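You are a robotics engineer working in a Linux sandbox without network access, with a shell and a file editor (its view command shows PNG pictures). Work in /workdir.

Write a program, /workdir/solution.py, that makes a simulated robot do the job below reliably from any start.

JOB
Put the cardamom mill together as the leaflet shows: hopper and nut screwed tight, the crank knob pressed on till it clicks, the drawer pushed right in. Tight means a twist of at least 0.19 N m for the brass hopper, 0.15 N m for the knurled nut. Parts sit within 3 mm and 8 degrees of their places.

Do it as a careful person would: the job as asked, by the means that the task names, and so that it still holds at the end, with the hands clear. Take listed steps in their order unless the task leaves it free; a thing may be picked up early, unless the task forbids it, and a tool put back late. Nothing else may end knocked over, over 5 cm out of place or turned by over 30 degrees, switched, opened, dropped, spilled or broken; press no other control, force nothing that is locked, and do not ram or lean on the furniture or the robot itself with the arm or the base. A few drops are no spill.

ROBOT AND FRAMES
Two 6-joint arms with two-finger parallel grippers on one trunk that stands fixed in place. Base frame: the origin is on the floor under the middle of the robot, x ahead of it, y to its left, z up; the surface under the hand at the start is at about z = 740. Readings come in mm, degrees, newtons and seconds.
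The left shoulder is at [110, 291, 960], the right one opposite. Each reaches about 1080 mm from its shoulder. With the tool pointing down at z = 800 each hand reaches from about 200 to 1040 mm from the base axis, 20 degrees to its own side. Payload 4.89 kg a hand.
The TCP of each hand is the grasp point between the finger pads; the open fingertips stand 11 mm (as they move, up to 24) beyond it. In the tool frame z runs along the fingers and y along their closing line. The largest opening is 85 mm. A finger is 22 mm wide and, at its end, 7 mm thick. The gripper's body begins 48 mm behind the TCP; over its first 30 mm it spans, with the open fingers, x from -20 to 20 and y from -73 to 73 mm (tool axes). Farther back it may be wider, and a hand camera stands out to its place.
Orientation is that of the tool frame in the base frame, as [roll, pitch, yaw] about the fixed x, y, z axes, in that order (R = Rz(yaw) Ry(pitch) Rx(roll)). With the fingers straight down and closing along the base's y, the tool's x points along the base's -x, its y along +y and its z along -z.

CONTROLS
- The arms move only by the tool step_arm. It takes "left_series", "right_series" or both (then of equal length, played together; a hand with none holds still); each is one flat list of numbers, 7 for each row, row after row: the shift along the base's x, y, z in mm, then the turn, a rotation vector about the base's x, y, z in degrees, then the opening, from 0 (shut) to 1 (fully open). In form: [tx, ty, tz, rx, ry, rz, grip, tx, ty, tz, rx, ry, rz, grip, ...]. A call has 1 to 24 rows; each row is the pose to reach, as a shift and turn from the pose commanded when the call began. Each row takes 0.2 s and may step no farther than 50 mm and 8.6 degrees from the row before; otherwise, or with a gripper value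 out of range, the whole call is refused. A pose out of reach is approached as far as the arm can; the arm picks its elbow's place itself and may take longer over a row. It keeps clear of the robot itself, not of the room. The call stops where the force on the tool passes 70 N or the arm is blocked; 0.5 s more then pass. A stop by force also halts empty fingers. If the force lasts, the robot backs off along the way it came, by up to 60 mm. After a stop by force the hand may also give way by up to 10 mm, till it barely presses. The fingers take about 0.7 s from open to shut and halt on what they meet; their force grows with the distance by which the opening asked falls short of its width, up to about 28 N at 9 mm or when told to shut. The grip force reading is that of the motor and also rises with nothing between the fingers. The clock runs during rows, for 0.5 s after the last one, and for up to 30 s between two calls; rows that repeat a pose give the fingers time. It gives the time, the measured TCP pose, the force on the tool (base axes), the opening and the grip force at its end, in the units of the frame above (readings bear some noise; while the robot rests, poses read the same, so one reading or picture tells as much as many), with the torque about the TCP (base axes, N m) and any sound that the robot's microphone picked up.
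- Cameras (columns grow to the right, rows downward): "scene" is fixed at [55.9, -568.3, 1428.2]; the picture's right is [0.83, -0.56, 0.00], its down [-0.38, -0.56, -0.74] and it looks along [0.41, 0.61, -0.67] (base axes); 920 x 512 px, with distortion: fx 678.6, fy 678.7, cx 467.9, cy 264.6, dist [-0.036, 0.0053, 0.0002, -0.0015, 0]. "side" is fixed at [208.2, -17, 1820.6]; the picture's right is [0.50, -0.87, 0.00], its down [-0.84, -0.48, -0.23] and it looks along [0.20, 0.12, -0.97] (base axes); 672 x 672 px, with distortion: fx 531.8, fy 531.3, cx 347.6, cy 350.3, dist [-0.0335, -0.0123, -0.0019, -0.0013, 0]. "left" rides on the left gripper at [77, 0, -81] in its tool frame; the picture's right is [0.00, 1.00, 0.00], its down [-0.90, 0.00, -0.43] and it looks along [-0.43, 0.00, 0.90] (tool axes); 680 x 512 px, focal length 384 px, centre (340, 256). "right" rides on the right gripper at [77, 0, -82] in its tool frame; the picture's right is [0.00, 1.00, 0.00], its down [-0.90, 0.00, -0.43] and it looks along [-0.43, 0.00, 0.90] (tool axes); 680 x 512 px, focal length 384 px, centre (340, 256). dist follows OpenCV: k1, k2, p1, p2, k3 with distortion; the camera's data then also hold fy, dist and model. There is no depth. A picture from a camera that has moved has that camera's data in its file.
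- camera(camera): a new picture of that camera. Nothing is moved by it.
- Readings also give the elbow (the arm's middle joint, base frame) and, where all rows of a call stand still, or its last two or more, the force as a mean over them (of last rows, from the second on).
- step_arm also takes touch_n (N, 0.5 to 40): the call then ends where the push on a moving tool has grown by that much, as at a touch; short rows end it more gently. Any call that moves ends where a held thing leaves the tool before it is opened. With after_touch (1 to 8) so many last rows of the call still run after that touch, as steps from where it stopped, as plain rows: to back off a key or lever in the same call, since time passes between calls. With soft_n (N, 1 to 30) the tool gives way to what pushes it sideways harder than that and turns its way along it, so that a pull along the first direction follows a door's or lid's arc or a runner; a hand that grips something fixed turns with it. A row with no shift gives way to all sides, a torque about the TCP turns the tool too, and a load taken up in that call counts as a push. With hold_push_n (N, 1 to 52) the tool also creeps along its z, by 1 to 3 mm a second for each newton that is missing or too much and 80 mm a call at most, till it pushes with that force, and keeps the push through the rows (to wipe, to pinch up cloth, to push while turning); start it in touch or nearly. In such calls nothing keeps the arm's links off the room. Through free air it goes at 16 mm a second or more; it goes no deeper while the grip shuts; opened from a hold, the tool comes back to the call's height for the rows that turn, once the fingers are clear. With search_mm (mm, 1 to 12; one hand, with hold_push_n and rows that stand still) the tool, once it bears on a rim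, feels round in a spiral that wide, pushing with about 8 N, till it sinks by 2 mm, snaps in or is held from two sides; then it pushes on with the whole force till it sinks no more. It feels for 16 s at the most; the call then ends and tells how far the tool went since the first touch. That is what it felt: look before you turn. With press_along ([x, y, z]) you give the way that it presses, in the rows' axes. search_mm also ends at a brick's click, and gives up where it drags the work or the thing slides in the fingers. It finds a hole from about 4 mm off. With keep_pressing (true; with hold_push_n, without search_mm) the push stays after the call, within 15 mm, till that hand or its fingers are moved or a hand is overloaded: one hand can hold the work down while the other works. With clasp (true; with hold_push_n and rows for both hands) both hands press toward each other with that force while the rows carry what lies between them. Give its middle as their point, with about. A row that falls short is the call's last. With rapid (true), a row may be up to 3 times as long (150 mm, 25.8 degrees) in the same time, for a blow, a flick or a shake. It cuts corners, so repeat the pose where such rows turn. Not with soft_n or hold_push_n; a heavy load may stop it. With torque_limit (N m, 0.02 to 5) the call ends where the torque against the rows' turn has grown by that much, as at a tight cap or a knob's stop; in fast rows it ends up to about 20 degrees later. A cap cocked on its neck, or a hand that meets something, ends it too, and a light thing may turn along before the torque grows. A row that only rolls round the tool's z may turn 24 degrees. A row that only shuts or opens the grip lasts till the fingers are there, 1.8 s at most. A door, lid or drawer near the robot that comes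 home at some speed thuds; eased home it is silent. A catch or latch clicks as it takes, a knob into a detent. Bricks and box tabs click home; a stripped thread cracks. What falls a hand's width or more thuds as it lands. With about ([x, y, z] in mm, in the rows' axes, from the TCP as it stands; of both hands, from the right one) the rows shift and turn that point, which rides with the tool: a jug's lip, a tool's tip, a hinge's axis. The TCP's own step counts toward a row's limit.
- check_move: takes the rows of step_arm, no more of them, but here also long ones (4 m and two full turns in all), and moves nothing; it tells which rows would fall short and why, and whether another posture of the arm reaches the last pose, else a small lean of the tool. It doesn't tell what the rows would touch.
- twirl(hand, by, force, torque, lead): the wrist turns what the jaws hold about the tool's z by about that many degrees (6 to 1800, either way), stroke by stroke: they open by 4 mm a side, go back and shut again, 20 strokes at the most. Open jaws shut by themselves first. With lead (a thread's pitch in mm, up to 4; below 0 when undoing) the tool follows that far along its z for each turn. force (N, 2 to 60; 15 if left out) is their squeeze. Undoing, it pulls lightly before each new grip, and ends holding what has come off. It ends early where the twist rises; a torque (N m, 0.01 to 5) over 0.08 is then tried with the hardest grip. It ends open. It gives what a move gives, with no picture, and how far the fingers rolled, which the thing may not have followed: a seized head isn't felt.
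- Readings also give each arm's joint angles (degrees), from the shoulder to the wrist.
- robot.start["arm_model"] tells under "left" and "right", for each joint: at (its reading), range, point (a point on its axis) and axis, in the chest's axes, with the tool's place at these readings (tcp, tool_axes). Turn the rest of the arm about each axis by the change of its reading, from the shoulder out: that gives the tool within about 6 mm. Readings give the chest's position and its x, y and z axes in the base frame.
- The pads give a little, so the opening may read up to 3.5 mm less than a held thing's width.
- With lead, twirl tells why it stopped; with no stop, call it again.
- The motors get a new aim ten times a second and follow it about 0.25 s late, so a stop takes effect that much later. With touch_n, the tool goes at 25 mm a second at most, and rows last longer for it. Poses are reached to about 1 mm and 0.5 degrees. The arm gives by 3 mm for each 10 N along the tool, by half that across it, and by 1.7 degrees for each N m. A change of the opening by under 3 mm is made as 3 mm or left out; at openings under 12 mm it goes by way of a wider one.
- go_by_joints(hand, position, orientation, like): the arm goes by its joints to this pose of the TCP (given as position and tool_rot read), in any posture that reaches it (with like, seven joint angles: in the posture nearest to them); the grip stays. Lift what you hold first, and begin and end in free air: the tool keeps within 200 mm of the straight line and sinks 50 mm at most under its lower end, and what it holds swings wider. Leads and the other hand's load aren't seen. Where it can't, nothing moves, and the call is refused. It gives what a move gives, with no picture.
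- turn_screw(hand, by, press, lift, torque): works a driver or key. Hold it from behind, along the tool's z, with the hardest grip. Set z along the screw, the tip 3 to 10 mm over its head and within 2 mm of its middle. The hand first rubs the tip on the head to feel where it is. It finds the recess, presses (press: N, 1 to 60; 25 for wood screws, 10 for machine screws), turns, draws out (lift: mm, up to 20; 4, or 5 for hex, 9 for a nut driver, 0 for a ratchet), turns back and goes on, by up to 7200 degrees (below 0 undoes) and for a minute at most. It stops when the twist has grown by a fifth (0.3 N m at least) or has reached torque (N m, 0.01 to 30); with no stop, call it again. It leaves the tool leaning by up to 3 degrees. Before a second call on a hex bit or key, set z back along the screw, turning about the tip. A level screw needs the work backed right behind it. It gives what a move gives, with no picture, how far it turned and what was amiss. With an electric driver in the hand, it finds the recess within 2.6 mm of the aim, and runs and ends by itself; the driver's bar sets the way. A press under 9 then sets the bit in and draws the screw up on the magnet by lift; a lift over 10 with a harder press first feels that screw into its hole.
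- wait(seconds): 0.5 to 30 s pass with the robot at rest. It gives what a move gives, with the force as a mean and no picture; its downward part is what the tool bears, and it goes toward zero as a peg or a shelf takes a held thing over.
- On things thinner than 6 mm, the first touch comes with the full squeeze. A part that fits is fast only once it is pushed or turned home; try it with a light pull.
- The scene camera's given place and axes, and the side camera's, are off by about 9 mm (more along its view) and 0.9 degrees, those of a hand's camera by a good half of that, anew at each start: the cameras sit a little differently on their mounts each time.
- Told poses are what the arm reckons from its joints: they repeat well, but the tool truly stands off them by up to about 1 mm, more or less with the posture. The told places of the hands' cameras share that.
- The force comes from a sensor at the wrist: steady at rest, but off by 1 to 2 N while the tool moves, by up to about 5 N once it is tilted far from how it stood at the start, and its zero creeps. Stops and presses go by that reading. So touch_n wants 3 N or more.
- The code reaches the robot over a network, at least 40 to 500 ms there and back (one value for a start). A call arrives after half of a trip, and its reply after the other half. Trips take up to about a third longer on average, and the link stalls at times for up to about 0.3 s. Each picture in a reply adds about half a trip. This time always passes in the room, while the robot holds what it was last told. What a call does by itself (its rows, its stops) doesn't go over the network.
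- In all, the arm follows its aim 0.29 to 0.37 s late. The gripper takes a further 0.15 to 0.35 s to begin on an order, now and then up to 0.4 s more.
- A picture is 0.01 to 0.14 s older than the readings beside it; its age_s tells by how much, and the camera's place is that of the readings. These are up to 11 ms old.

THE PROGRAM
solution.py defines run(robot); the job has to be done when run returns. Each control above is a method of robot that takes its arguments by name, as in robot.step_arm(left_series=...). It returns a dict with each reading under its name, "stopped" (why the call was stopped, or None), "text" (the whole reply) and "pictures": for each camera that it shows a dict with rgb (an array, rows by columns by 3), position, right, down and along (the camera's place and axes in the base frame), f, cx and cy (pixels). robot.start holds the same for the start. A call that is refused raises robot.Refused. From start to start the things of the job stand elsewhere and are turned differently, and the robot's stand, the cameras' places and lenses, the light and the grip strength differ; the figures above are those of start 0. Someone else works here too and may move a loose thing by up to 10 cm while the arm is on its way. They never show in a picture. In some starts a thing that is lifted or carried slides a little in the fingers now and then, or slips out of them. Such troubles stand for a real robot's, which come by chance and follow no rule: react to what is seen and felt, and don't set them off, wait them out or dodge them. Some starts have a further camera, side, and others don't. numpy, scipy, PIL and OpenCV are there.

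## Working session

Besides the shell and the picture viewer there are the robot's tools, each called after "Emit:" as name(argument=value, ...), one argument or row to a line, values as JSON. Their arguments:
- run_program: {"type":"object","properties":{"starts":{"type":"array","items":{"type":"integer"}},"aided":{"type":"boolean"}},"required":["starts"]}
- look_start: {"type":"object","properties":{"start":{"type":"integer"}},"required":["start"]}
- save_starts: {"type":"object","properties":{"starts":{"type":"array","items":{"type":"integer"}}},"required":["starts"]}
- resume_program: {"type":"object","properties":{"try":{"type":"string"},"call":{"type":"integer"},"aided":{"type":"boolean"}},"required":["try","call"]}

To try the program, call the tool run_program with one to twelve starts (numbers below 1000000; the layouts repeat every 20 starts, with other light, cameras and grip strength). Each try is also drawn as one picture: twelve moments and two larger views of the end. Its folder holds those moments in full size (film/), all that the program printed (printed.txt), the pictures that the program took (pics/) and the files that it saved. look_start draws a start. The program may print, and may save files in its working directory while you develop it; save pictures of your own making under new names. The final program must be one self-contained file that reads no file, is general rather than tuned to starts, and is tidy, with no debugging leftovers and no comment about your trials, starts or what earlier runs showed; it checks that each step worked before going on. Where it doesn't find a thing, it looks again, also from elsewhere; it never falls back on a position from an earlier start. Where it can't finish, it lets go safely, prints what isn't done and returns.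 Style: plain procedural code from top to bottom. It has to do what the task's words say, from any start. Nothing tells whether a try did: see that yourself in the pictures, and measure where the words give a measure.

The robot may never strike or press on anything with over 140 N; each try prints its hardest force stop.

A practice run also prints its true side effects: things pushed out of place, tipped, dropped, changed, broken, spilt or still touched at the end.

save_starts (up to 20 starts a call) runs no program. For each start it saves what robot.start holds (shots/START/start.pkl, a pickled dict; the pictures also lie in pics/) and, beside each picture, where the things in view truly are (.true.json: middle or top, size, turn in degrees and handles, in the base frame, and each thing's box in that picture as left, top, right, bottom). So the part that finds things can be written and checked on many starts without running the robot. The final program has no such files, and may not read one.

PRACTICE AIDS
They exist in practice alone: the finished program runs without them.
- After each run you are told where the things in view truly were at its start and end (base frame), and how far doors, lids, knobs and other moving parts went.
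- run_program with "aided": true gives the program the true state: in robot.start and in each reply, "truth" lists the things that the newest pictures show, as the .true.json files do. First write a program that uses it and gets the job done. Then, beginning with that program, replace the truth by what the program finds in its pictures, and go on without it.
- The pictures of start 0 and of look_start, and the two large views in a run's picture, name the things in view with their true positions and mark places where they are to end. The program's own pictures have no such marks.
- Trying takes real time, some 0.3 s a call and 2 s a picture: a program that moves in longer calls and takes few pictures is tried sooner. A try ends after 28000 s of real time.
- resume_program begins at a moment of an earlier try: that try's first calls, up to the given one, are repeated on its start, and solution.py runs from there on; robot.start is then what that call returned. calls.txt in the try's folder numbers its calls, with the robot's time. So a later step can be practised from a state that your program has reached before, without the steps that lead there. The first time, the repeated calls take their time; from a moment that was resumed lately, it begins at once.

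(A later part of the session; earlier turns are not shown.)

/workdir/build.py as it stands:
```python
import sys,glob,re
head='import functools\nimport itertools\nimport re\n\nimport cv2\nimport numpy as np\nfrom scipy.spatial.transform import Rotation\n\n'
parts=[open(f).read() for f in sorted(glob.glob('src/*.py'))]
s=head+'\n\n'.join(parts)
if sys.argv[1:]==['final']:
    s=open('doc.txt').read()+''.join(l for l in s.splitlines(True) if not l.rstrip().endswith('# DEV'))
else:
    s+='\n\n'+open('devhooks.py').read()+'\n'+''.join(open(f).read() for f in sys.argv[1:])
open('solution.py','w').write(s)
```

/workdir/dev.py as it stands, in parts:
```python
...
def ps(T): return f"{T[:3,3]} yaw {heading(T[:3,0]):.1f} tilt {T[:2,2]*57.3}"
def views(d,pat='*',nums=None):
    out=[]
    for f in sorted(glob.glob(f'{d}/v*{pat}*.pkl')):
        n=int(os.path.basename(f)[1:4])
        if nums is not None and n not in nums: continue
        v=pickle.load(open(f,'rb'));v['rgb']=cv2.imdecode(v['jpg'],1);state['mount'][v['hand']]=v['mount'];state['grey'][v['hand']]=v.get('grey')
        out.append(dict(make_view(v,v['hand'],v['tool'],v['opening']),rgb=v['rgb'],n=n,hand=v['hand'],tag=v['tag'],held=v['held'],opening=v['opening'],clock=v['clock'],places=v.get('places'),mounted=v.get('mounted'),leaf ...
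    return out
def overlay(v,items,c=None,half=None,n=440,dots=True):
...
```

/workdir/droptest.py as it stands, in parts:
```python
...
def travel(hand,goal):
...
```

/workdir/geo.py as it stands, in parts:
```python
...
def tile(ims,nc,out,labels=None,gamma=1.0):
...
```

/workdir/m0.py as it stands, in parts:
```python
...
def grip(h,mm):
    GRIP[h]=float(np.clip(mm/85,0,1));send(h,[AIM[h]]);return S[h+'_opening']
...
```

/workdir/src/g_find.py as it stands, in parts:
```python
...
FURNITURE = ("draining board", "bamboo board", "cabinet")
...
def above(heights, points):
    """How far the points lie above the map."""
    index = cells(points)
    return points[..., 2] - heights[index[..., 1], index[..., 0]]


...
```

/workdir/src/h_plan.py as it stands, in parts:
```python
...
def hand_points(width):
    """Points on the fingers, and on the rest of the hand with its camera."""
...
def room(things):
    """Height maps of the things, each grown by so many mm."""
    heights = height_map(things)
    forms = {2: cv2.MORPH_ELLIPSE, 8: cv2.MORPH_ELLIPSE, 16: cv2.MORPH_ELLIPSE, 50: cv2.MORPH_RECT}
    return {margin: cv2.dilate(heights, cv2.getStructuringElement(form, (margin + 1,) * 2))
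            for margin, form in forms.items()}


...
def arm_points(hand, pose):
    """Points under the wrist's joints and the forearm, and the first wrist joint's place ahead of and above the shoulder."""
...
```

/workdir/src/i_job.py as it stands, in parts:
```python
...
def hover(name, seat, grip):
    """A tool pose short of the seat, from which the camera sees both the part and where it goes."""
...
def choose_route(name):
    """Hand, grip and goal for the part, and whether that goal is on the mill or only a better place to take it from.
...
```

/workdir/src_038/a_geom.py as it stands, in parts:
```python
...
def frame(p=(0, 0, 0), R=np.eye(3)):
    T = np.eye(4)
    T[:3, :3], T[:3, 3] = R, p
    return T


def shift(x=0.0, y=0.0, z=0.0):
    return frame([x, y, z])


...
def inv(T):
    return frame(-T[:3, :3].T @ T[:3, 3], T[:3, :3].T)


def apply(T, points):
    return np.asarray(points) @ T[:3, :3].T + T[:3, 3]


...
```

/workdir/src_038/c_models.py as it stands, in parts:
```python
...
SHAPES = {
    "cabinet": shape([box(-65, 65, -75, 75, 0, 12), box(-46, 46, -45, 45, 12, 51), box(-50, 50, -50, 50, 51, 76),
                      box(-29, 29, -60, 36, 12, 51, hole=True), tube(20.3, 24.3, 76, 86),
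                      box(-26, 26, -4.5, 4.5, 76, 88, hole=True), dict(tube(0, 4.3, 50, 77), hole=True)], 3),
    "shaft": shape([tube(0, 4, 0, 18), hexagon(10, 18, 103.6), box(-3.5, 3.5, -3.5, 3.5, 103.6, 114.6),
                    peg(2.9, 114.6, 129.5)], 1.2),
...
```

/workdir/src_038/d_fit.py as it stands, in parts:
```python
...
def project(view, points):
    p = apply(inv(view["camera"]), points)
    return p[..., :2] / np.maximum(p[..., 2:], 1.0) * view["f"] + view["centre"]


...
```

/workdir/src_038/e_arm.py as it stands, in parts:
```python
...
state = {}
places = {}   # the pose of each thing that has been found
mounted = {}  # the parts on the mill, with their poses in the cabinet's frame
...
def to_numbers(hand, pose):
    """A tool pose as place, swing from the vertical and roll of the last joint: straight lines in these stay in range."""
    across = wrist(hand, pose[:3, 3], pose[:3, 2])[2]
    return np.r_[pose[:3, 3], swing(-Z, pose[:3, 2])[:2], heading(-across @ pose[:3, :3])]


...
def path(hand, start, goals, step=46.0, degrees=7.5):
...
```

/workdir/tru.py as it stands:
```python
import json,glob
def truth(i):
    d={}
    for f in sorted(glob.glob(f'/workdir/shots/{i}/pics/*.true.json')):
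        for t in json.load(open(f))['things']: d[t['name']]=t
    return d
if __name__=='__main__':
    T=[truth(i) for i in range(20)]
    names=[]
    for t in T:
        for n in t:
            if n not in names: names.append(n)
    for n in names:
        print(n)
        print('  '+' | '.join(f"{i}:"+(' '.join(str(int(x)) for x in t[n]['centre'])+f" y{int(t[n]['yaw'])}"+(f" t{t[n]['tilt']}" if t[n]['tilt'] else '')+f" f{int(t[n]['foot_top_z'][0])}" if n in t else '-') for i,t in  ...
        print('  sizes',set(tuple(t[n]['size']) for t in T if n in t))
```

Emit:
run_program(
  starts=[230,231,232,233,234,235,236,237,238,239],
)

```text
start 230: the program ran to its end; ended at 1788 s after 824 calls; force stops 0; side effects: none; picture: runs/039_start230/film.png
truly, at the start (base frame, mm): mill cabinet middle [515.0, 33.0, 783.0], turned 3.0 degrees; mill shaft middle [531.0, -140.0, 815.0], turned -93.0 degrees; cone burr middle [349.0, -272.0, 758.0], turned -28.0 degrees; ring burr middle [590.0, 362.0, 751.0], turned -83.0 degrees; bearing ring middle [437.0, 219.0, 757.0], turned -20.0 degrees; hopper lid middle [410.0, 453.0, 745.0], turned 29.0 degrees; crank arm middle [560.0, -277.0, 752.0], turned 15.0 degrees; thick washer middle [381.0, -133.0, 760.0], turned -93.0 degrees; mill drawer middle [275.0, 222.0, 767.0], turned -166.0 degrees; brass hopper middle [482.0, 308.0, 779.0], turned -165.0 degrees; knurled nut middle [427.0, -173.0, 757.0], turned 173.0 degrees; crank knob middle [439.0, -331.0, 753.0], turned 110.0 degrees; draining board middle [419.0, -177.0, 753.0], turned -93.0 degrees; leaflet middle [754.0, 69.0, 873.0], turned -83.0 degrees; bamboo board middle [405.0, 285.0, 745.0], turned -90.0 degrees
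truly, at the end (base frame, mm): mill cabinet middle [515.0, 34.0, 783.0], turned -4.0 degrees; mill shaft middle [516.0, 33.0, 861.0], turned -101.0 degrees; cone burr middle [516.0, 33.0, 829.0], turned 84.0 degrees; ring burr middle [515.0, 33.0, 827.0], turned -4.0 degrees; bearing ring middle [516.0, 33.0, 875.0], turned -5.0 degrees; hopper lid middle [516.0, 33.0, 887.0], turned 5.0 degrees; crank arm middle [552.0, 31.0, 911.0], turned -4.0 degrees; thick washer middle [517.0, 34.0, 914.0], turned 5.0 degrees; mill drawer middle [515.0, 18.0, 771.0], turned -4.0 degrees; brass hopper middle [515.0, 34.0, 845.0], turned -93.0 degrees; knurled nut middle [518.0, 33.0, 923.0], turned 16.0 degrees; crank knob middle [588.0, 28.0, 922.0], turned 69.0 degrees
shaft: the shaft was dropped for practice
hopper: the hopper was dropped for practice
lid: the lid slipped out
washer: the washer was dropped for practice
nut: the nut slipped out
nut: the nut was dropped for practice
drawer: the drawer was dropped for practice
The mill is put together.

start 231: the program ran to its end; ended at 982 s after 385 calls; force stops 2, the hardest at 70 N; side effects: none; picture: runs/039_start231/film.png
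truly, at the start (base frame, mm): mill cabinet middle [475.0, -41.0, 783.0], turned -33.0 degrees; mill shaft middle [515.0, -233.0, 815.0], turned -90.0 degrees; cone burr middle [445.0, -381.0, 753.0], turned 26.0 degrees; ring burr middle [541.0, 166.0, 761.0], turned 41.0 degrees; bearing ring middle [425.0, 137.0, 757.0], turned -90.0 degrees; hopper lid middle [371.0, 356.0, 745.0], turned -14.0 degrees; crank arm middle [379.0, -384.0, 758.0], turned -77.0 degrees; thick washer middle [365.0, -233.0, 760.0], turned -90.0 degrees; mill drawer middle [304.0, 182.0, 767.0], turned 28.0 degrees; brass hopper middle [481.0, 320.0, 769.0], turned 161.0 degrees; knurled nut middle [440.0, -233.0, 757.0], turned 90.0 degrees; crank knob middle [440.0, -317.0, 767.0], turned 90.0 degrees; draining board middle [405.0, -275.0, 753.0], turned -90.0 degrees; bamboo board middle [405.0, 185.0, 745.0], turned -90.0 degrees; leaflet middle [709.0, 22.0, 873.0], turned -96.0 degrees
truly, at the end (base frame, mm): mill cabinet middle [475.0, -41.0, 783.0], turned -33.0 degrees; mill shaft middle [503.0, -176.0, 805.0], turned -95.0 degrees; cone burr middle [445.0, -381.0, 753.0], turned 26.0 degrees; ring burr middle [541.0, 166.0, 761.0], turned 41.0 degrees; bearing ring middle [425.0, 137.0, 757.0], turned -90.0 degrees; hopper lid middle [371.0, 356.0, 745.0], turned -14.0 degrees; crank arm middle [379.0, -384.0, 758.0], turned -77.0 degrees; thick washer middle [365.0, -233.0, 760.0], turned -90.0 degrees; mill drawer middle [304.0, 182.0, 767.0], turned 28.0 degrees; brass hopper middle [481.0, 320.0, 769.0], turned 161.0 degrees; knurled nut middle [440.0, -233.0, 757.0], turned 90.0 degrees; crank knob middle [440.0, -317.0, 767.0], turned 90.0 degrees
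shaft: the shaft was dropped for practice
shaft: the shaft isn't found
shaft: the shaft isn't where it was
shaft: there is no way to take the shaft as it lies
shaft: the shaft isn't found
shaft: the shaft isn't found
shaft: there is no way to take the shaft as it lies
shaft: the shaft isn't found
shaft: there is no way to take the shaft as it lies
shaft: there is no way to take the shaft as it lies
shaft: the left arm was held up
shaft: the left arm was held up
Not done: shaft, cone burr, ring burr, hopper, bearing ring, lid, crank, washer, nut, knob, crank's direction, drawer, last check of the crank

start 232: the program ran to its end; ended at 2409 s after 950 calls; force stops 0; side effects: none; picture: runs/039_start232/film.png
truly, at the start (base frame, mm): mill cabinet middle [725.0, 7.0, 783.0], turned 173.0 degrees; mill shaft middle [715.0, -183.0, 815.0], turned -90.0 degrees; cone burr middle [485.0, -324.0, 753.0], turned 164.0 degrees; ring burr middle [718.0, 175.0, 761.0], turned 76.0 degrees; bearing ring middle [623.0, 186.0, 757.0], turned -90.0 degrees; hopper lid middle [621.0, 348.0, 751.0], turned -92.0 degrees; crank arm middle [772.0, -327.0, 752.0], turned 2.0 degrees; thick washer middle [565.0, -183.0, 760.0], turned -90.0 degrees; mill drawer middle [503.0, 168.0, 767.0], turned -4.0 degrees; brass hopper middle [708.0, 279.0, 779.0], turned 90.0 degrees; knurled nut middle [605.0, -259.0, 757.0], turned 9.0 degrees; crank knob middle [611.0, -338.0, 753.0], turned -154.0 degrees; draining board middle [605.0, -225.0, 753.0], turned -90.0 degrees; bamboo board middle [603.0, 234.0, 745.0], turned -90.0 degrees
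truly, at the end (base frame, mm): mill cabinet middle [724.0, 6.0, 783.0], turned 166.0 degrees; mill shaft middle [723.0, 6.0, 861.0], turned 159.0 degrees; ring burr middle [725.0, 5.0, 827.0], turned 167.0 degrees; bearing ring middle [724.0, 5.0, 875.0], turned -11.0 degrees; hopper lid middle [724.0, 5.0, 887.0], turned -70.0 degrees; crank arm middle [690.0, 14.0, 911.0], turned 166.0 degrees; thick washer middle [723.0, 6.0, 914.0], turned 176.0 degrees; mill drawer middle [728.0, 20.0, 771.0], turned 167.0 degrees; brass hopper middle [724.0, 6.0, 845.0], turned 115.0 degrees; knurled nut middle [723.0, 6.0, 923.0], turned 168.0 degrees; crank knob middle [655.0, 23.0, 922.0], turned -37.0 degrees
cone burr: the cone burr slipped out
ring burr: the ring burr was dropped for practice
hopper: the hopper was dropped for practice
hopper: the hopper slipped out
bearing ring: the bearing ring was dropped for practice
washer: the washer was dropped for practice
nut: the nut was dropped for practice
drawer: the drawer slipped out
The mill is put together.

start 233: the program ran to its end; ended at 1632 s after 736 calls; force stops 1, the hardest at 97 N; side effects: none; picture: runs/039_start233/film.png
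truly, at the start (base frame, mm): mill cabinet middle [618.0, 28.0, 783.0], turned -170.0 degrees; mill shaft middle [615.0, -133.0, 815.0], turned -90.0 degrees; cone burr middle [499.0, -280.0, 753.0], turned -16.0 degrees; ring burr middle [666.0, 228.0, 757.0], turned 115.0 degrees; bearing ring middle [540.0, 262.0, 757.0], turned 15.0 degrees; hopper lid middle [494.0, 345.0, 755.0], turned 171.0 degrees; crank arm middle [386.0, -263.0, 762.0], turned -33.0 degrees; thick washer middle [465.0, -133.0, 760.0], turned -90.0 degrees; mill drawer middle [391.0, 285.0, 767.0], turned -166.0 degrees; brass hopper middle [576.0, 376.0, 776.0], turned -77.0 degrees; knurled nut middle [541.0, -167.0, 757.0], turned -107.0 degrees; crank knob middle [549.0, -230.0, 763.0], turned -92.0 degrees; draining board middle [505.0, -175.0, 753.0], turned -90.0 degrees; bamboo board middle [506.0, 270.0, 745.0], turned -93.0 degrees; leaflet middle [838.0, 138.0, 873.0], turned -88.0 degrees
truly, at the end (base frame, mm): mill cabinet middle [618.0, 28.0, 783.0], turned -179.0 degrees; mill shaft middle [618.0, 28.0, 861.0], turned 173.0 degrees; cone burr middle [618.0, 28.0, 829.0], turned 105.0 degrees; ring burr middle [618.0, 28.0, 827.0], turned -178.0 degrees; bearing ring middle [618.0, 28.0, 875.0], turned -4.0 degrees; hopper lid middle [618.0, 28.0, 887.0], turned -151.0 degrees; crank arm middle [583.0, 28.0, 911.0], turned -180.0 degrees; thick washer middle [617.0, 28.0, 914.0], turned 80.0 degrees; mill drawer middle [618.0, 43.0, 771.0], turned -179.0 degrees; brass hopper middle [618.0, 28.0, 845.0], turned -34.0 degrees; knurled nut middle [617.0, 28.0, 923.0], turned 134.0 degrees; crank knob middle [547.0, 28.0, 922.0], turned 62.0 degrees
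bearing ring: the bearing ring was dropped for practice
crank: the crank was dropped for practice
washer: the washer was dropped for practice
nut: the nut was dropped for practice
knob: the right arm was held up
drawer: the drawer was dropped for practice
The mill is put together.

start 234: the program ran to its end; ended at 1624 s after 731 calls; force stops 0; side effects: none; picture: runs/039_start234/film.png
truly, at the start (base frame, mm): mill cabinet middle [511.0, 4.0, 783.0], turned -84.0 degrees; mill shaft middle [565.0, -183.0, 815.0], turned -90.0 degrees; cone burr middle [489.0, -344.0, 751.0], turned 169.0 degrees; ring burr middle [622.0, 329.0, 756.0], turned -138.0 degrees; bearing ring middle [339.0, 138.0, 757.0], turned -154.0 degrees; hopper lid middle [417.0, 407.0, 745.0], turned 69.0 degrees; crank arm middle [407.0, -328.0, 752.0], turned 175.0 degrees; thick washer middle [415.0, -183.0, 760.0], turned -90.0 degrees; mill drawer middle [477.0, 178.0, 767.0], turned 15.0 degrees; brass hopper middle [513.0, 293.0, 779.0], turned 135.0 degrees; knurled nut middle [490.0, -183.0, 757.0], turned 90.0 degrees; crank knob middle [490.0, -267.0, 767.0], turned 90.0 degrees; leaflet middle [739.0, -55.0, 873.0], turned -89.0 degrees; bamboo board middle [456.0, 224.0, 745.0], turned -87.0 degrees; draining board middle [455.0, -225.0, 753.0], turned -90.0 degrees
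truly, at the end (base frame, mm): 
shaft: the shaft was dropped for practice
bearing ring: the bearing ring was dropped for practice
washer: the washer was dropped for practice
washer: the washer slipped out
washer: there is no way to take the washer as it lies
washer: there is no way to take the washer as it lies
washer: there is no way to take the washer as it lies
washer: there is no way to take the washer as it lies
washer: there is no way to take the washer as it lies
washer: there is no way to take the washer as it lies
washer: there is no way to take the washer as it lies
washer: there is no way to take the washer as it lies
washer: there is no way to take the washer as it lies
washer: there is no way to take the washer as it lies
Not done: washer, nut, knob, crank's direction, drawer, last check of the crank

start 235: the program ran to its end; ended at 2827 s after 1247 calls; force stops 0; side effects: none; picture: runs/039_start235/film.png
truly, at the start (base frame, mm): mill cabinet middle [504.0, 84.0, 783.0], turned -129.0 degrees; mill shaft middle [568.0, -92.0, 815.0], turned -89.0 degrees; cone burr middle [598.0, -201.0, 763.0], turned 90.0 degrees; ring burr middle [549.0, 340.0, 761.0], turned 73.0 degrees; bearing ring middle [397.0, 265.0, 757.0], turned 92.0 degrees; hopper lid middle [466.0, 436.0, 753.0], turned -151.0 degrees; crank arm middle [349.0, -177.0, 770.0], turned 102.0 degrees; thick washer middle [418.0, -95.0, 760.0], turned -89.0 degrees; mill drawer middle [320.0, 420.0, 767.0], turned -145.0 degrees; brass hopper middle [566.0, 476.0, 769.0], turned 144.0 degrees; knurled nut middle [493.0, -94.0, 757.0], turned 91.0 degrees; crank knob middle [495.0, -178.0, 767.0], turned 91.0 degrees; bamboo board middle [455.0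, 335.0, 745.0], turned -90.0 degrees; leaflet middle [798.0, 63.0, 873.0], turned -97.0 degrees; draining board middle [459.0, -136.0, 753.0], turned -89.0 degrees
truly, at the end (base frame, mm): mill cabinet middle [506.0, 90.0, 783.0], turned -132.0 degrees; mill shaft middle [506.0, 90.0, 861.0], turned 130.0 degrees; ring burr middle [506.0, 89.0, 827.0], turned 49.0 degrees; bearing ring middle [506.0, 90.0, 875.0], turned 50.0 degrees; hopper lid middle [506.0, 90.0, 887.0], turned -68.0 degrees; crank arm middle [483.0, 65.0, 912.0], turned -133.0 degrees; thick washer middle [506.0, 89.0, 914.0], turned 81.0 degrees; mill drawer middle [351.0, 388.0, 767.0], turned -91.0 degrees; brass hopper middle [506.0, 90.0, 845.0], turned 171.0 degrees; knurled nut middle [506.0, 89.0, 923.0], turned 144.0 degrees; crank knob middle [458.0, 38.0, 923.0], turned 50.0 degrees
lid: the lid was dropped for practice
crank: the crank was dropped for practice
crank: the grip on the crank failed
washer: the washer was dropped for practice
nut: the nut was dropped for practice
knob: the knob was dropped for practice
knob: the knob slipped out
knob: the knob slipped out
knob: the knob slipped out
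knob: the knob slipped out
knob: the knob slipped out
knob: the knob won't go on
drawer: the drawer was dropped for practice
drawer: the right arm can't get there
drawer: the right arm can't get there
drawer: the right arm can't get there
drawer: the right arm can't get there
drawer: the right arm can't get there
Not done: drawer, last check of the crank

start 236: the program ran to its end; ended at 1675 s after 759 calls; force stops 0; side effects: none; picture: runs/039_start236/film.png
truly, at the start (base frame, mm): mill cabinet middle [538.0, -111.0, 783.0], turned -54.0 degrees; mill shaft middle [565.0, -283.0, 815.0], turned -90.0 degrees; cone burr middle [379.0, -441.0, 753.0], turned 129.0 degrees; ring burr middle [589.0, 101.0, 761.0], turned 156.0 degrees; bearing ring middle [475.0, 87.0, 757.0], turned -90.0 degrees; hopper lid middle [353.0, 212.0, 755.0], turned 2.0 degrees; crank arm middle [573.0, -426.0, 758.0], turned 164.0 degrees; thick washer middle [415.0, -283.0, 760.0], turned -90.0 degrees; mill drawer middle [351.0, 74.0, 767.0], turned 69.0 degrees; brass hopper middle [539.0, 241.0, 777.0], turned -18.0 degrees; knurled nut middle [492.0, -268.0, 757.0], turned -97.0 degrees; crank knob middle [418.0, -387.0, 763.0], turned -121.0 degrees; draining board middle [455.0, -325.0, 753.0], turned -90.0 degrees; bamboo board middle [455.0, 135.0, 745.0], turned -90.0 degrees; leaflet middle [801.0, -167.0, 873.0], turned -82.0 degrees
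truly, at the end (base frame, mm): mill cabinet middle [539.0, -110.0, 783.0], turned -59.0 degrees; mill shaft middle [539.0, -111.0, 861.0], turned -156.0 degrees; cone burr middle [539.0, -111.0, 829.0], turned -29.0 degrees; ring burr middle [539.0, -111.0, 827.0], turned -58.0 degrees; bearing ring middle [539.0, -111.0, 875.0], turned -57.0 degrees; hopper lid middle [539.0, -111.0, 887.0], turned 8.0 degrees; crank arm middle [557.0, -141.0, 911.0], turned -59.0 degrees; thick washer middle [540.0, -112.0, 914.0], turned 160.0 degrees; mill drawer middle [526.0, -118.0, 771.0], turned -59.0 degrees; brass hopper middle [539.0, -110.0, 845.0], turned 3.0 degrees; knurled nut middle [540.0, -112.0, 923.0], turned -168.0 degrees; crank knob middle [576.0, -172.0, 922.0], turned 50.0 degrees
cone burr: the cone burr was dropped for practice
ring burr: the ring burr was dropped for practice
lid: the lid was dropped for practice
washer: the washer was dropped for practice
nut: the nut was dropped for practice
drawer: the drawer slipped out
The mill is put together.

start 237: the program ran to its end; ended at 1858 s after 802 calls; force stops 0; side effects: none; picture: runs/039_start237/film.png
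truly, at the start (base frame, mm): mill cabinet middle [488.0, -53.0, 783.0], turned -104.0 degrees; mill shaft middle [505.0, -245.0, 815.0], turned -91.0 degrees; cone burr middle [578.0, -332.0, 753.0], turned -116.0 degrees; ring burr middle [566.0, 147.0, 757.0], turned -97.0 degrees; bearing ring middle [425.0, 137.0, 757.0], turned -90.0 degrees; hopper lid middle [414.0, 300.0, 751.0], turned -60.0 degrees; crank arm middle [486.0, -413.0, 752.0], turned -21.0 degrees; thick washer middle [355.0, -242.0, 760.0], turned -91.0 degrees; mill drawer middle [280.0, 189.0, 767.0], turned 47.0 degrees; brass hopper middle [515.0, 311.0, 774.0], turned 164.0 degrees; knurled nut middle [403.0, -272.0, 757.0], turned -162.0 degrees; crank knob middle [364.0, -338.0, 763.0], turned -20.0 degrees; bamboo board middle [405.0, 185.0, 745.0], turned -90.0 degrees; draining board middle [394.0, -285.0, 753.0], turned -91.0 degrees; leaflet middle [754.0, -78.0, 873.0], turned -81.0 degrees
truly, at the end (base frame, mm): mill cabinet middle [487.0, -53.0, 783.0], turned -114.0 degrees; mill shaft middle [487.0, -53.0, 861.0], turned 149.0 degrees; cone burr middle [488.0, -53.0, 829.0], turned 80.0 degrees; ring burr middle [487.0, -52.0, 827.0], turned -115.0 degrees; bearing ring middle [488.0, -53.0, 875.0], turned -113.0 degrees; hopper lid middle [488.0, -53.0, 887.0], turned 178.0 degrees; crank arm middle [474.0, -85.0, 911.0], turned -114.0 degrees; thick washer middle [488.0, -54.0, 914.0], turned 43.0 degrees; mill drawer middle [474.0, -47.0, 771.0], turned -114.0 degrees; brass hopper middle [487.0, -53.0, 845.0], turned -163.0 degrees; knurled nut middle [487.0, -54.0, 923.0], turned 18.0 degrees; crank knob middle [459.0, -118.0, 922.0], turned 133.0 degrees
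bearing ring: the bearing ring was dropped for practice
crank: the crank isn't where it was
crank: the crank was dropped for practice
washer: the washer was dropped for practice
nut: the nut was dropped for practice
knob: the knob was dropped for practice
drawer: the drawer was dropped for practice
The mill is put together.

start 238: the program ran to its end; ended at 2627 s after 1158 calls; force stops 0; side effects: none; picture: runs/039_start238/film.png
truly, at the start (base frame, mm): mill cabinet middle [449.0, -59.0, 783.0], turned -85.0 degrees; mill shaft middle [515.0, -233.0, 815.0], turned -90.0 degrees; cone burr middle [369.0, -386.0, 752.0], turned -26.0 degrees; ring burr middle [565.0, 155.0, 758.0], turned 55.0 degrees; bearing ring middle [425.0, 137.0, 757.0], turned -90.0 degrees; hopper lid middle [416.0, 286.0, 753.0], turned 81.0 degrees; crank arm middle [539.0, -322.0, 762.0], turned 47.0 degrees; thick washer middle [365.0, -233.0, 760.0], turned -90.0 degrees; mill drawer middle [280.0, 157.0, 767.0], turned 25.0 degrees; brass hopper middle [510.0, 230.0, 779.0], turned 90.0 degrees; knurled nut middle [454.0, -275.0, 757.0], turned -1.0 degrees; crank knob middle [428.0, -390.0, 753.0], turned -31.0 degrees; leaflet middle [735.0, -152.0, 873.0], turned -84.0 degrees; draining board middle [405.0, -275.0, 753.0], turned -90.0 degrees; bamboo board middle [405.0, 185.0, 745.0], turned -90.0 degrees
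truly, at the end (base frame, mm): mill cabinet middle [449.0, -60.0, 783.0], turned -99.0 degrees; mill shaft middle [449.0, -61.0, 861.0], turned 165.0 degrees; cone burr middle [450.0, -60.0, 829.0], turned 165.0 degrees; ring burr middle [449.0, -60.0, 827.0], turned -99.0 degrees; bearing ring middle [450.0, -61.0, 875.0], turned -63.0 degrees; hopper lid middle [450.0, -61.0, 887.0], turned 72.0 degrees; crank arm middle [444.0, -96.0, 911.0], turned -99.0 degrees; thick washer middle [450.0, -63.0, 914.0], turned 44.0 degrees; mill drawer middle [434.0, -57.0, 771.0], turned -98.0 degrees; brass hopper middle [449.0, -60.0, 845.0], turned 146.0 degrees; knurled nut middle [449.0, -63.0, 923.0], turned -88.0 degrees; crank knob middle [438.0, -132.0, 921.0], turned 34.0 degrees
ring burr: the ring burr was dropped for practice
hopper: the hopper slipped out
hopper: the hopper was dropped for practice
lid: the lid isn't where it was
washer: the washer was dropped for practice
nut: the nut slipped out
nut: the nut was dropped for practice
knob: the knob was dropped for practice
drawer: the drawer was dropped for practice
drawer: the drawer isn't on its seat
drawer: the drawer isn't found
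drawer: the drawer isn't found
drawer: the drawer isn't found
drawer: the drawer isn't found
drawer: there is no way to take the drawer as it lies
drawer: the drawer isn't found
drawer: the drawer isn't found
drawer: the drawer isn't found
Not done: drawer, last check of the crank

start 239: the program ran to its end; ended at 1381 s after 586 calls; force stops 0; side effects: none; picture: runs/039_start239/film.png
truly, at the start (base frame, mm): mill cabinet middle [759.0, -30.0, 783.0], turned 9.0 degrees; mill shaft middle [843.0, -188.0, 815.0], turned -93.0 degrees; cone burr middle [802.0, -361.0, 753.0], turned -112.0 degrees; ring burr middle [830.0, 194.0, 761.0], turned 113.0 degrees; bearing ring middle [543.0, 140.0, 755.0], turned 155.0 degrees; hopper lid middle [686.0, 389.0, 745.0], turned 94.0 degrees; crank arm middle [619.0, -361.0, 752.0], turned -22.0 degrees; thick washer middle [693.0, -181.0, 760.0], turned -93.0 degrees; mill drawer middle [662.0, 195.0, 767.0], turned -106.0 degrees; brass hopper middle [810.0, 308.0, 779.0], turned -44.0 degrees; knurled nut middle [738.0, -172.0, 757.0], turned -73.0 degrees; crank knob middle [800.0, -301.0, 763.0], turned -95.0 degrees; bamboo board middle [695.0, 232.0, 745.0], turned -92.0 degrees; draining board middle [731.0, -225.0, 753.0], turned -93.0 degrees
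truly, at the end (base frame, mm): mill cabinet middle [760.0, -31.0, 783.0], turned -1.0 degrees; mill shaft middle [760.0, -31.0, 861.0], turned -9.0 degrees; cone burr middle [760.0, -31.0, 829.0], turned -126.0 degrees; ring burr middle [759.0, -31.0, 827.0], turned 180.0 degrees; bearing ring middle [760.0, -31.0, 875.0], turned 179.0 degrees; hopper lid middle [727.0, 204.0, 777.0], turned 90.0 degrees; crank arm middle [619.0, -361.0, 752.0], turned -22.0 degrees; thick washer middle [693.0, -181.0, 760.0], turned -93.0 degrees; mill drawer middle [661.0, 195.0, 767.0], turned -106.0 degrees; brass hopper middle [760.0, -31.0, 845.0], turned 14.0 degrees; knurled nut middle [738.0, -172.0, 757.0], turned -73.0 degrees; crank knob middle [800.0, -301.0, 763.0], turned -95.0 degrees
ring burr: the ring burr was dropped for practice
lid: the lid was dropped for practice
lid: the lid isn't found
lid: there is no way to take the lid as it lies
lid: the lid isn't found
lid: the lid isn't found
lid: the lid isn't found
lid: the lid isn't found
lid: there is no way to take the lid as it lies
lid: the lid isn't found
lid: the lid isn't found
lid: the lid isn't found
lid: the lid isn't found
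Not done: lid, crank, washer, nut, knob, crank's direction, drawer, last check of the crank
```

```bash
cd /workdir; python3 build.py; grep -n -B22 -A14 "held up" runs/039_start233/log.txt | cut -c1-260; echo; grep -v -E " still |flips" runs/039_start231/log.txt | awk '/DROP shaft/{f=1} f' | cut -c1-230
```

```text
270-[1078 v135 c285] shaft tip [ -0.63  -2.47 185.49] 80.3 0.43
271-[1084 v135 c288] peck nut [0. 0. 0.] 3 z 182.6 goal 181.8 F [0.2 0.3 1.1] lat [-0.1  -0.52]
272-[1084 v135 c288] == nut tighten cpu 243
273-[1091 v136 c290] kept/swept | [-13.39 -71.8  177.2 ] 0.62 | [-13.31 -71.69 176.87] 0.62
274-[1091 v136 c290] crank [ -1.14  -0.81 161.  ] yaw -99.9 tilt [-0.56 -5.86] heading 81.0 0.62
275-[1160 v136 c297] twirl [  0.23  -1.68 208.68] [ -0.34  -0.47 -95.51] None ['chest axes: [[1.0, 0.0, 0.0], [0.0, 1.0, 0.0], [0.0, 0.0, 1.0]]', 'fingers rolled: 720.0']
276-[1212 v136 c298] twirl [  0.74  -0.79 206.08] [ -0.9   -0.93 -95.2 ] None ['chest axes: [[1.0, 0.0, 0.0], [0.0, 1.0, 0.0], [0.0, 0.0, 1.0]]', 'fingers rolled: 720.0']
277-[1266 v136 c301]    call twirl the twist at the wrist rose to the torque asked for []
278-[1266 v136 c301] twirl [  0.42  -2.09 204.98] [  -0.52   -0.93 -106.57] the twist at the wrist rose to the torque asked for ['fingers rolled: 555.0', 'strokes: 5']
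279-[1275 v136 c305] == nut inspect cpu 245
280-[1282 v138 c308] cabinet [616.53  28.38 738.95] yaw -179.3 tilt [0.   0.01] 0.69 moved [ 0.11 -0.71 -0.08]
281-[1282 v138 c308] kept/swept | [-11.57 -72.35 177.73] 0.49 | [-11.58 -71.11 181.92] 0.59
282-[1282 v138 c308] crank [ -0.59  -1.58 159.62] yaw -98.9 tilt [-0.37 -0.94] heading 81.8 0.59
283-[1282 v138 c308] inspect nut [  0.11  -2.1  175.98] yaw 88.2 tilt [-0.18  0.5 ] far 0.5 score 0.60
284-[1282 v138 c308] == knob pick cpu 246
285-[1294 v140 c311] flips knob [0.74 0.27]
286-[1294 v140 c311] close knob [ 556.42 -245.9   761.04] yaw 99.9 tilt [ 4.51 56.44] 0.74 unlike 1.1
287-[1294 v140 c311] route knob right True pick [ 559.23 -210.73  779.36  -41.04    3.28   54.75] place [620.38  88.63 940.72  33.82 -21.35  25.71] 0.0
288-[1300 v141 c313] close knob [ 556.44 -245.9   761.03] yaw 97.8 tilt [ 4.28 56.46] 0.78 unlike 0.8
289-[1305 v141 c315] gripped knob 27.3 off [ 0.16 -0.2   0.08] F [ 1.3 -0.2  0.9]
290-[1307 v141 c316] == knob put cpu 248
291-[1311 v141 c317]    call step_arm stopped in row 15 (right hand): the force on the tool passed its limit at 97 N (the readings are from after the stop); the commanded pose is now the measured one []
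292:[1311 v141 c317] TROUBLE knob the right arm was held up
293-[1328 v141 c322] == knob pick cpu 249
294-[1340 v143 c325] flips knob [0.73 0.26]
295-[1340 v143 c325] close knob [ 555.56 -224.31  750.48] yaw 1.3 tilt [0.6  0.13] 0.73 unlike 0.7
296-[1340 v143 c325] route knob right True pick [ 555.74 -224.27  791.44    0.     -0.      9.33] place [627.16  99.36 944.01   0.    -0.   102.55] 0.0
297-[1348 v144 c327] close knob [ 555.57 -224.29  750.54] yaw 1.4 tilt [0.67 0.16] 0.79 unlike 0.5
298-[1353 v144 c329] gripped knob 27.6 off [ 0.23 -0.2   0.2 ] F [0. 0. 1.]
299-[1355 v144 c330] == knob put cpu 256
300-[1360 v145 c331] held knob | [ 0.42 -0.19 -0.12] [-0.    0.33  0.01] 0.77 | [ 0.81 -0.24 -1.27] [-0.1  -1.61 -0.43] 0.81
301-[1360 v145 c331] kept/swept | [-11.97 -70.85 182.05] 0.20 | [-14.47 -72.32 181.16] 0.58
302-[1360 v145 c331] crank [ -2.74  -2.6  159.84] yaw -99.1 tilt [-1.59 -1.54] heading 81.6 0.58
303-[1366 v145 c333] peck knob [0. 0. 0.] 3 z 167.0 goal 167.4 F [0.6 0.1 1.8] lat [-0.01  0.6 ]
304-[1368 v145 c334] == knob press cpu 257
305-[1392 v145 c345]    call step_arm None ['heard: snap']
306-[1392 v145 c345] pressed [ 0.3  3.2 20.2]

[144 v20 c33] DROP shaft [ 502.6 -173.4  901.8]
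[146 v20 c34] TROUBLE shaft the shaft was dropped for practice
[149 v20 c35] == survey cpu 50
[197 v32 c51] other way shaft 0.25 0.27 [ 892.34 -100.94  758.23] yaw 173.4 tilt [10.88 55.73]
[197 v32 c51] search shaft [ 902.03 -107.99  740.49] yaw 178.5 tilt [ 3.95 57.  ] 0.25 before 0.18 [0.05 0.05 0.05 0.05 0.05] [0.04 0.02 0.09]
[197 v32 c51] TROUBLE shaft the shaft isn't found
[231 v32 c52] == survey cpu 128
[278 v44 c68] other way shaft 0.27 0.39 [819.15 323.19 818.86] yaw -124.5 tilt [33.82 32.21]
[278 v44 c68] search shaft [819.15 323.19 818.86] yaw -124.5 tilt [33.82 32.21] 0.39 before 0.18 [0.03 0.03 0.02 0.02 0.01] [-0.04  0.08 -0.42]
[278 v44 c68] == shaft pick cpu 193
[317 v46 c71] close shaft [895.06 391.18 742.49] yaw -114.5 tilt [-33.67 -31.76] 0.09 unlike 1.3
[317 v46 c71] TROUBLE shaft the shaft isn't where it was
[323 v46 c72] == survey cpu 199
[369 v58 c87] other way shaft 0.42 0.35 [ 595.49 -130.71  774.33] yaw -8.0 tilt [ 5.23 57.04]
[369 v58 c87] search shaft [ 596.94 -124.02  750.38] yaw 175.7 tilt [ 5.36 57.05] 0.42 before 0.18 [0.18 0.17 0.16 0.16 0.16] [ 0.02  0.03 -0.02]
[369 v58 c87] == shaft pick cpu 269
[369 v58 c87] TROUBLE shaft there is no way to take the shaft as it lies
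[403 v58 c88] == survey cpu 270
[451 v70 c104] other way shaft 0.22 0.26 [896.52 333.1  784.04] yaw 123.9 tilt [50.12 18.93]
[451 v70 c104] search shaft [897.42 334.57 765.41] yaw 105.4 tilt [52.17 20.05] 0.22 before 0.18 [0.01 0.   0.   0.   0.  ] [ 0.01  0.05 -0.76]
[451 v70 c104] TROUBLE shaft the shaft isn't found
[485 v70 c105] == survey cpu 345
[531 v82 c120] other way shaft 0.24 0.29 [1003.18   96.61  738.57] yaw -121.6 tilt [-28.18  34.77]
[531 v82 c120] search shaft [1003.18   96.61  738.57] yaw -121.6 tilt [-28.18  34.77] 0.29 before 0.18 [0.02 0.02 0.01 0.   0.  ] [ 0.06  0.02 -0.05]
[531 v82 c120] TROUBLE shaft the shaft isn't found
[566 v82 c121] == survey cpu 432
[612 v94 c136] other way shaft 0.44 0.34 [622.57  60.84 759.97] yaw -15.1 tilt [ -9.94 -55.95]
[612 v94 c136] search shaft [602.35 -63.09 748.78] yaw 177.0 tilt [ 6.36 56.94] 0.44 before 0.18 [0.21 0.18 0.17 0.17 0.17] [-0.    0.05  0.02]
[612 v94 c136] == shaft pick cpu 518
[612 v94 c136] == shaft nudge cpu 519
[612 v94 c136] TROUBLE shaft there is no way to take the shaft as it lies
[646 v94 c137] == survey cpu 519
[692 v106 c152] other way shaft 0.21 0.36 [899.4  382.59 740.63] yaw 55.2 tilt [ -1.89 -21.19]
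[692 v106 c152] search shaft [899.4  382.59 740.63] yaw 55.2 tilt [ -1.89 -21.19] 0.36 before 0.18 [0.02 0.01 0.01 0.01 0.01] [-0.01  0.09  0.04]
[692 v106 c152] TROUBLE shaft the shaft isn't found
[727 v106 c153] == survey cpu 594
[773 v118 c168] other way shaft 0.24 0.41 [908.13 246.38 816.55] yaw 8.2 tilt [41.67 18.08]
[773 v118 c168] search shaft [908.13 246.38 816.55] yaw 8.2 tilt [41.67 18.08] 0.41 before 0.20 [0.04 0.02 0.02 0.01 0.01] [-0.03  0.1  -0.58]
[773 v118 c168] == shaft pick cpu 671
[773 v118 c168] == shaft nudge cpu 672
[773 v118 c168] TROUBLE shaft there is no way to take the shaft as it lies
[808 v118 c169] == survey cpu 673
[853 v130 c184] other way shaft 0.41 0.29 [634.29 175.87 779.2 ] yaw -10.6 tilt [ -9.81 -56.26]
[853 v130 c184] search shaft [627.59 182.66 753.49] yaw 24.8 tilt [ -2.   -56.73] 0.41 before 0.18 [0.2  0.19 0.17 0.16 0.16] [0.02 0.04 0.17]
[853 v130 c184] == shaft pick cpu 766
[853 v130 c184] == shaft nudge cpu 766
[853 v130 c184] TROUBLE shaft there is no way to take the shaft as it lies
[888 v130 c185] == survey cpu 767
[934 v142 c200] other way shaft 0.26 0.38 [947.71 216.17 738.5 ] yaw -79.0 tilt [ 8.79 -7.87]
[934 v142 c200] search shaft [947.71 216.17 738.5 ] yaw -79.0 tilt [ 8.79 -7.87] 0.38 before 0.18 [0.03 0.02 0.02 0.01 0.01] [ 0.02  0.04 -0.38]
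[934 v142 c200] == shaft pick cpu 850
[967 v142 c201]    call step_arm stopped in row 12 (left hand): the force on the tool passed its limit at 70 N (the readings are from after the stop); the commanded pose is now the measured one []
[967 v142 c201] TROUBLE shaft the left arm was held up
[972 v142 c202] == shaft pick cpu 851
[976 v142 c203]    call step_arm stopped in row 16 (left hand): the force on the tool passed its limit at 70 N (the readings are from after the stop); the commanded pose is now the measured one []
[976 v142 c203] TROUBLE shaft the left arm was held up
```

```bash
cd /workdir && python3 - <<'E'
from dev import *
ims=[]
V=views('runs/039_start231',nums=range(21,33))
for v in V:
    c=np.array([503,-176,805.]);p=project(v,c[None])[0]
    if 40<p[0]<640 and 40<p[1]<480:
        ims.append(overlay(v,[(SHAPES['shaft'],frame(c-Z*65))],half=90,dots=False,n=330))
tile(ims,4,'/tmp/o.png')
E
cat runs/039_start233/calls.txt | sed -n 1,3p; ls runs/039_start233/film; ls runs/039_start233/pics | wc -l
```

```text
1 0.1 s check_move
2 2.8 s step_arm
3 2.9 s check_move
00_0s.png
01_39s.png
02_118s.png
03_147s.png
04_217s.png
05_302s.png
06_490s.png
07_687s.png
08_964s.png
09_1160s.png
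10_1403s.png
11_1632s.png
364
```

View /tmp/o.png

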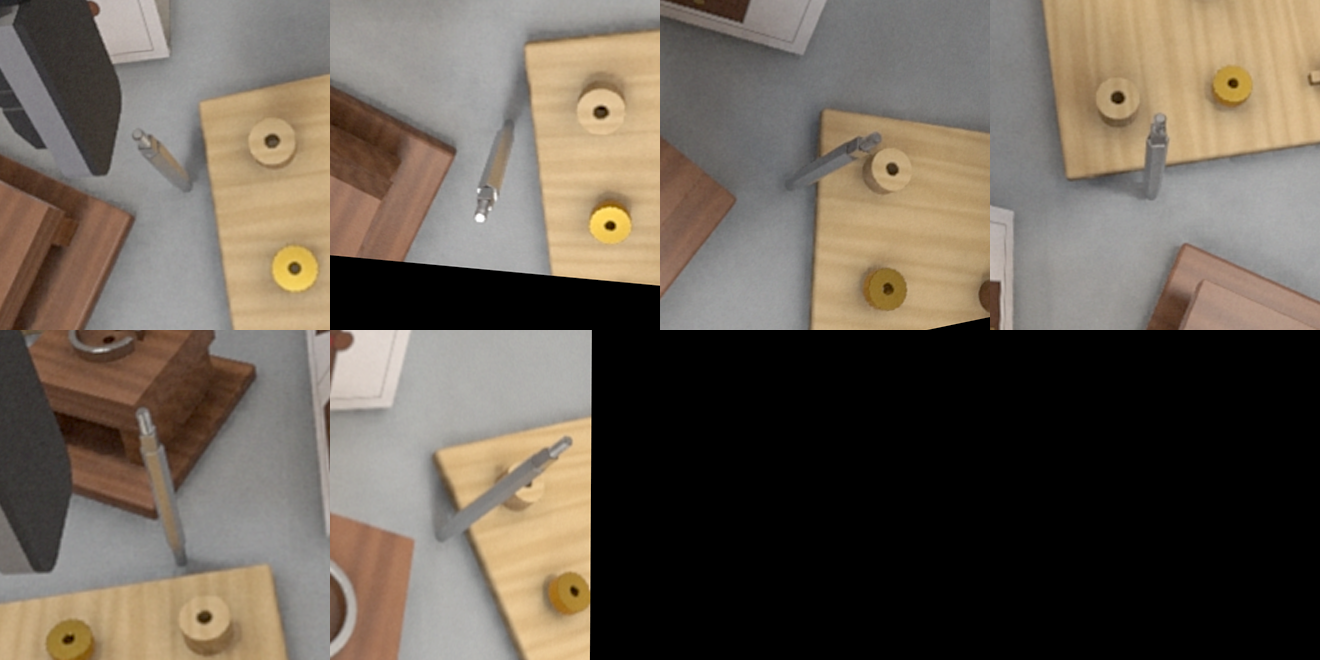

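View /workdir/runs/039_start233/film.png

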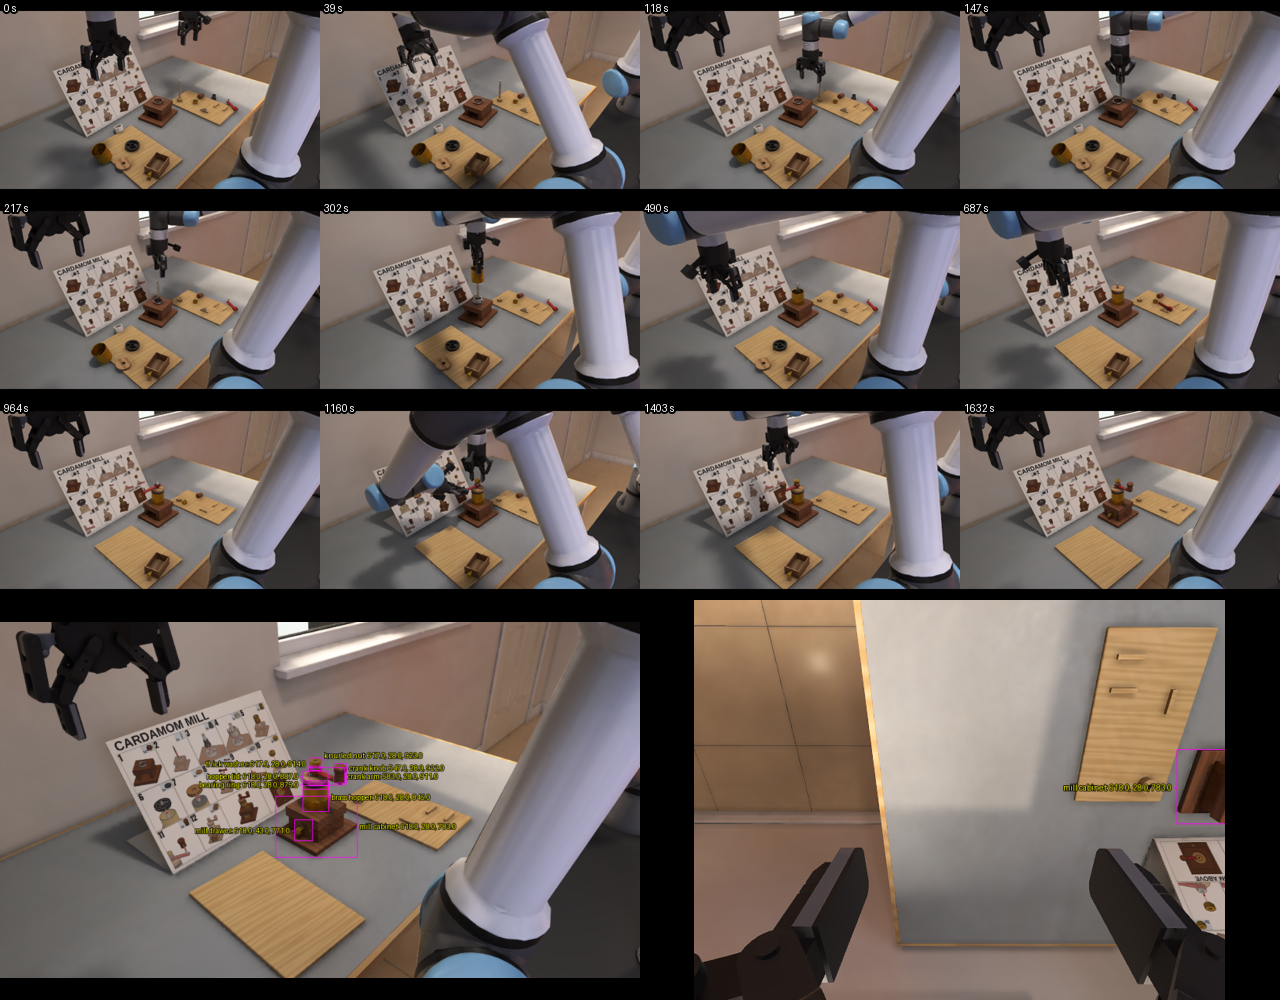

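```bash
cd /workdir && ls runs/039_start233/pics | sed -n '275,292p'; grep -n -E " 13(0|1|2)[0-9]\.[0-9] s| 9[0-9][0-9]\.[0-9] s" runs/039_start233/calls.txt | tail -3; cat > t42.py <<'E'
from dev import *
d='runs/039_start233'
v=views(d,nums=[141])[0];places.update(v['places']);mounted.update(v['mounted']);SHAPES['leaflet']=v['leaflet']
state['breadth']=max([600]+[abs(places[name][1,3])+390 for name in FURNITURE if name in places])
for k,p in places.items(): print(k,ps(p))
r=choose_route('knob');hand,grip,goal,_=r
print(hand,grip['lean'],to_numbers(hand,goal@grip['pose']))
pose=places.pop('knob');start=shift(0,0,25)@pose@grip['pose']
state['aim']={hand:start};state['held']={hand:('knob',inv(grip['pose']))};state['grip']={hand:0};state['now']={hand+'_opening':27.3}
class R:
    def check_move(s,**k): return dict(text='')
state['robot']=R()
import dev
def mv(hand,*goals,step=46.,degrees=7.5):
    maps=room(places)
    for i,p in enumerate(path(hand,start,goals,step,degrees)):
        f,b=hand_points(27)
        print(i+1,to_numbers(hand,p),'fing %.0f body %.0f'%(above(maps[2],apply(p,f)).min(),above(maps[2],apply(p,b)).min()),'arm %.0f'%above(maps[50],arm_points(hand,p)[0]).min())
dev.move=mv
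travel(hand,hover('knob',goal,grip['pose']))
E
python3 t42.py
```

```text
555_right.json
555_right.png
563_right.json
563_right.png
570_left.json
570_left.png
592_right.json
592_right.png
595_right.json
595_right.png
599_right.json
599_right.png
602_right.json
602_right.png
606_right.json
606_right.png
623_right.json
623_right.png
566:566 1323.9 s step_arm
567:567 1324.0 s check_move
568:568 1328.3 s step_arm
bamboo board [505.36 270.69 740.  ] yaw 87.4 tilt [0. 0.]
cabinet [616.53  28.38 738.95] yaw -179.3 tilt [0.   0.01]
leaflet [738.14 137.9  740.  ] yaw -88.5 tilt [0. 0.]
drawer [392.85 276.39 749.72] yaw -166.5 tilt [ 0.2  -0.08]
shaft [616.53  28.39 794.95] yaw 80.6 tilt [ 0.01 -0.  ]
cone burr [616.57  28.59 815.98] yaw 81.2 tilt [-0.51 -0.72]
ring burr [616.49  27.7  815.49] yaw 1.1 tilt [-0.44 -0.16]
hopper [616.9   27.97 815.24] yaw 141.2 tilt [-0.43  0.5 ]
bearing ring [616.4   27.87 867.28] yaw -0.6 tilt [0.64 0.19]
lid [616.54  28.01 882.12] yaw -88.9 tilt [-0.18  0.09]
crank [617.11  30.   898.57] yaw 81.8 tilt [0.37 0.95]
draining board [ 508.16 -174.84  740.  ] yaw -90.1 tilt [0. 0.]
washer [617.5   29.83 911.99] yaw 60.6 tilt [-3.08  3.93]
nut [616.41  30.52 914.93] yaw -91.1 tilt [ 0.19 -0.49]
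knob [ 556.42 -245.9   761.04] yaw 99.9 tilt [ 4.51 56.44]
right -40 [620.38  88.63 940.72  33.82 -21.35  25.71]
1 [ 559.23 -210.73  836.5   -41.04    3.28   54.75] fing 62 body 103 arm 85
2 [ 559.23 -210.73  868.64  -41.04    3.28   54.75] fing 94 body 135 arm 117
3 [ 559.23 -210.73  868.64  -41.04    3.28   54.75] fing 94 body 135 arm 117
4 [ 564.2  -185.43  871.48  -35.43    1.43   52.38] fing 95 body 135 arm 116
5 [ 569.17 -160.12  873.93  -29.81   -0.42   50.01] fing 96 body 144 arm 132
6 [ 574.13 -134.82  875.96  -24.2    -2.26   47.64] fing 98 body 155 arm 144
7 [ 579.1  -109.52  877.54  -18.58   -4.11   45.27] fing 99 body 165 arm 116
8 [584.07 -84.22 884.33 -12.97  -5.96  42.9 ] fing 110 body 134 arm 129
9 [586.55 -71.56 916.11 -10.16  -6.88  41.71] fing 147 body 168 arm 163
10 [589.04 -58.91 947.88  -7.35  -7.81  40.53] fing 170 body 195 arm 196
11 [594.   -33.61 987.93  -1.74  -9.65  38.16] fing 147 body 186 arm 236
12 [ 598.97   -8.31 1004.29    3.88  -11.5    35.79] fing 88 body 162 arm 289
13 [ 603.94   17.   1004.29    9.49  -13.35   33.42] fing 53 body 125 arm 284
14 [ 608.91   42.3  1004.29   15.11  -15.2    31.05] fing 50 body 120 arm 277
15 [ 613.87   67.6  1003.73   20.72  -17.04   28.68] fing 75 body 109 arm 267
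16 [ 618.84   92.9  1000.42   26.34  -18.89   26.32] fing 71 body 101 arm 252
17 [623.81 118.21 992.03  31.95 -20.74  23.95] fing 65 body 100 arm 230
18 [625.46 126.64 991.43  33.82 -21.35  23.16] fing 69 body 97 arm 225
19 [625.46 126.64 991.43  33.82 -21.35  23.16] fing 69 body 97 arm 225
20 [625.46 126.64 972.72  33.82 -21.35  23.16] fing 51 body 78 arm 206
```

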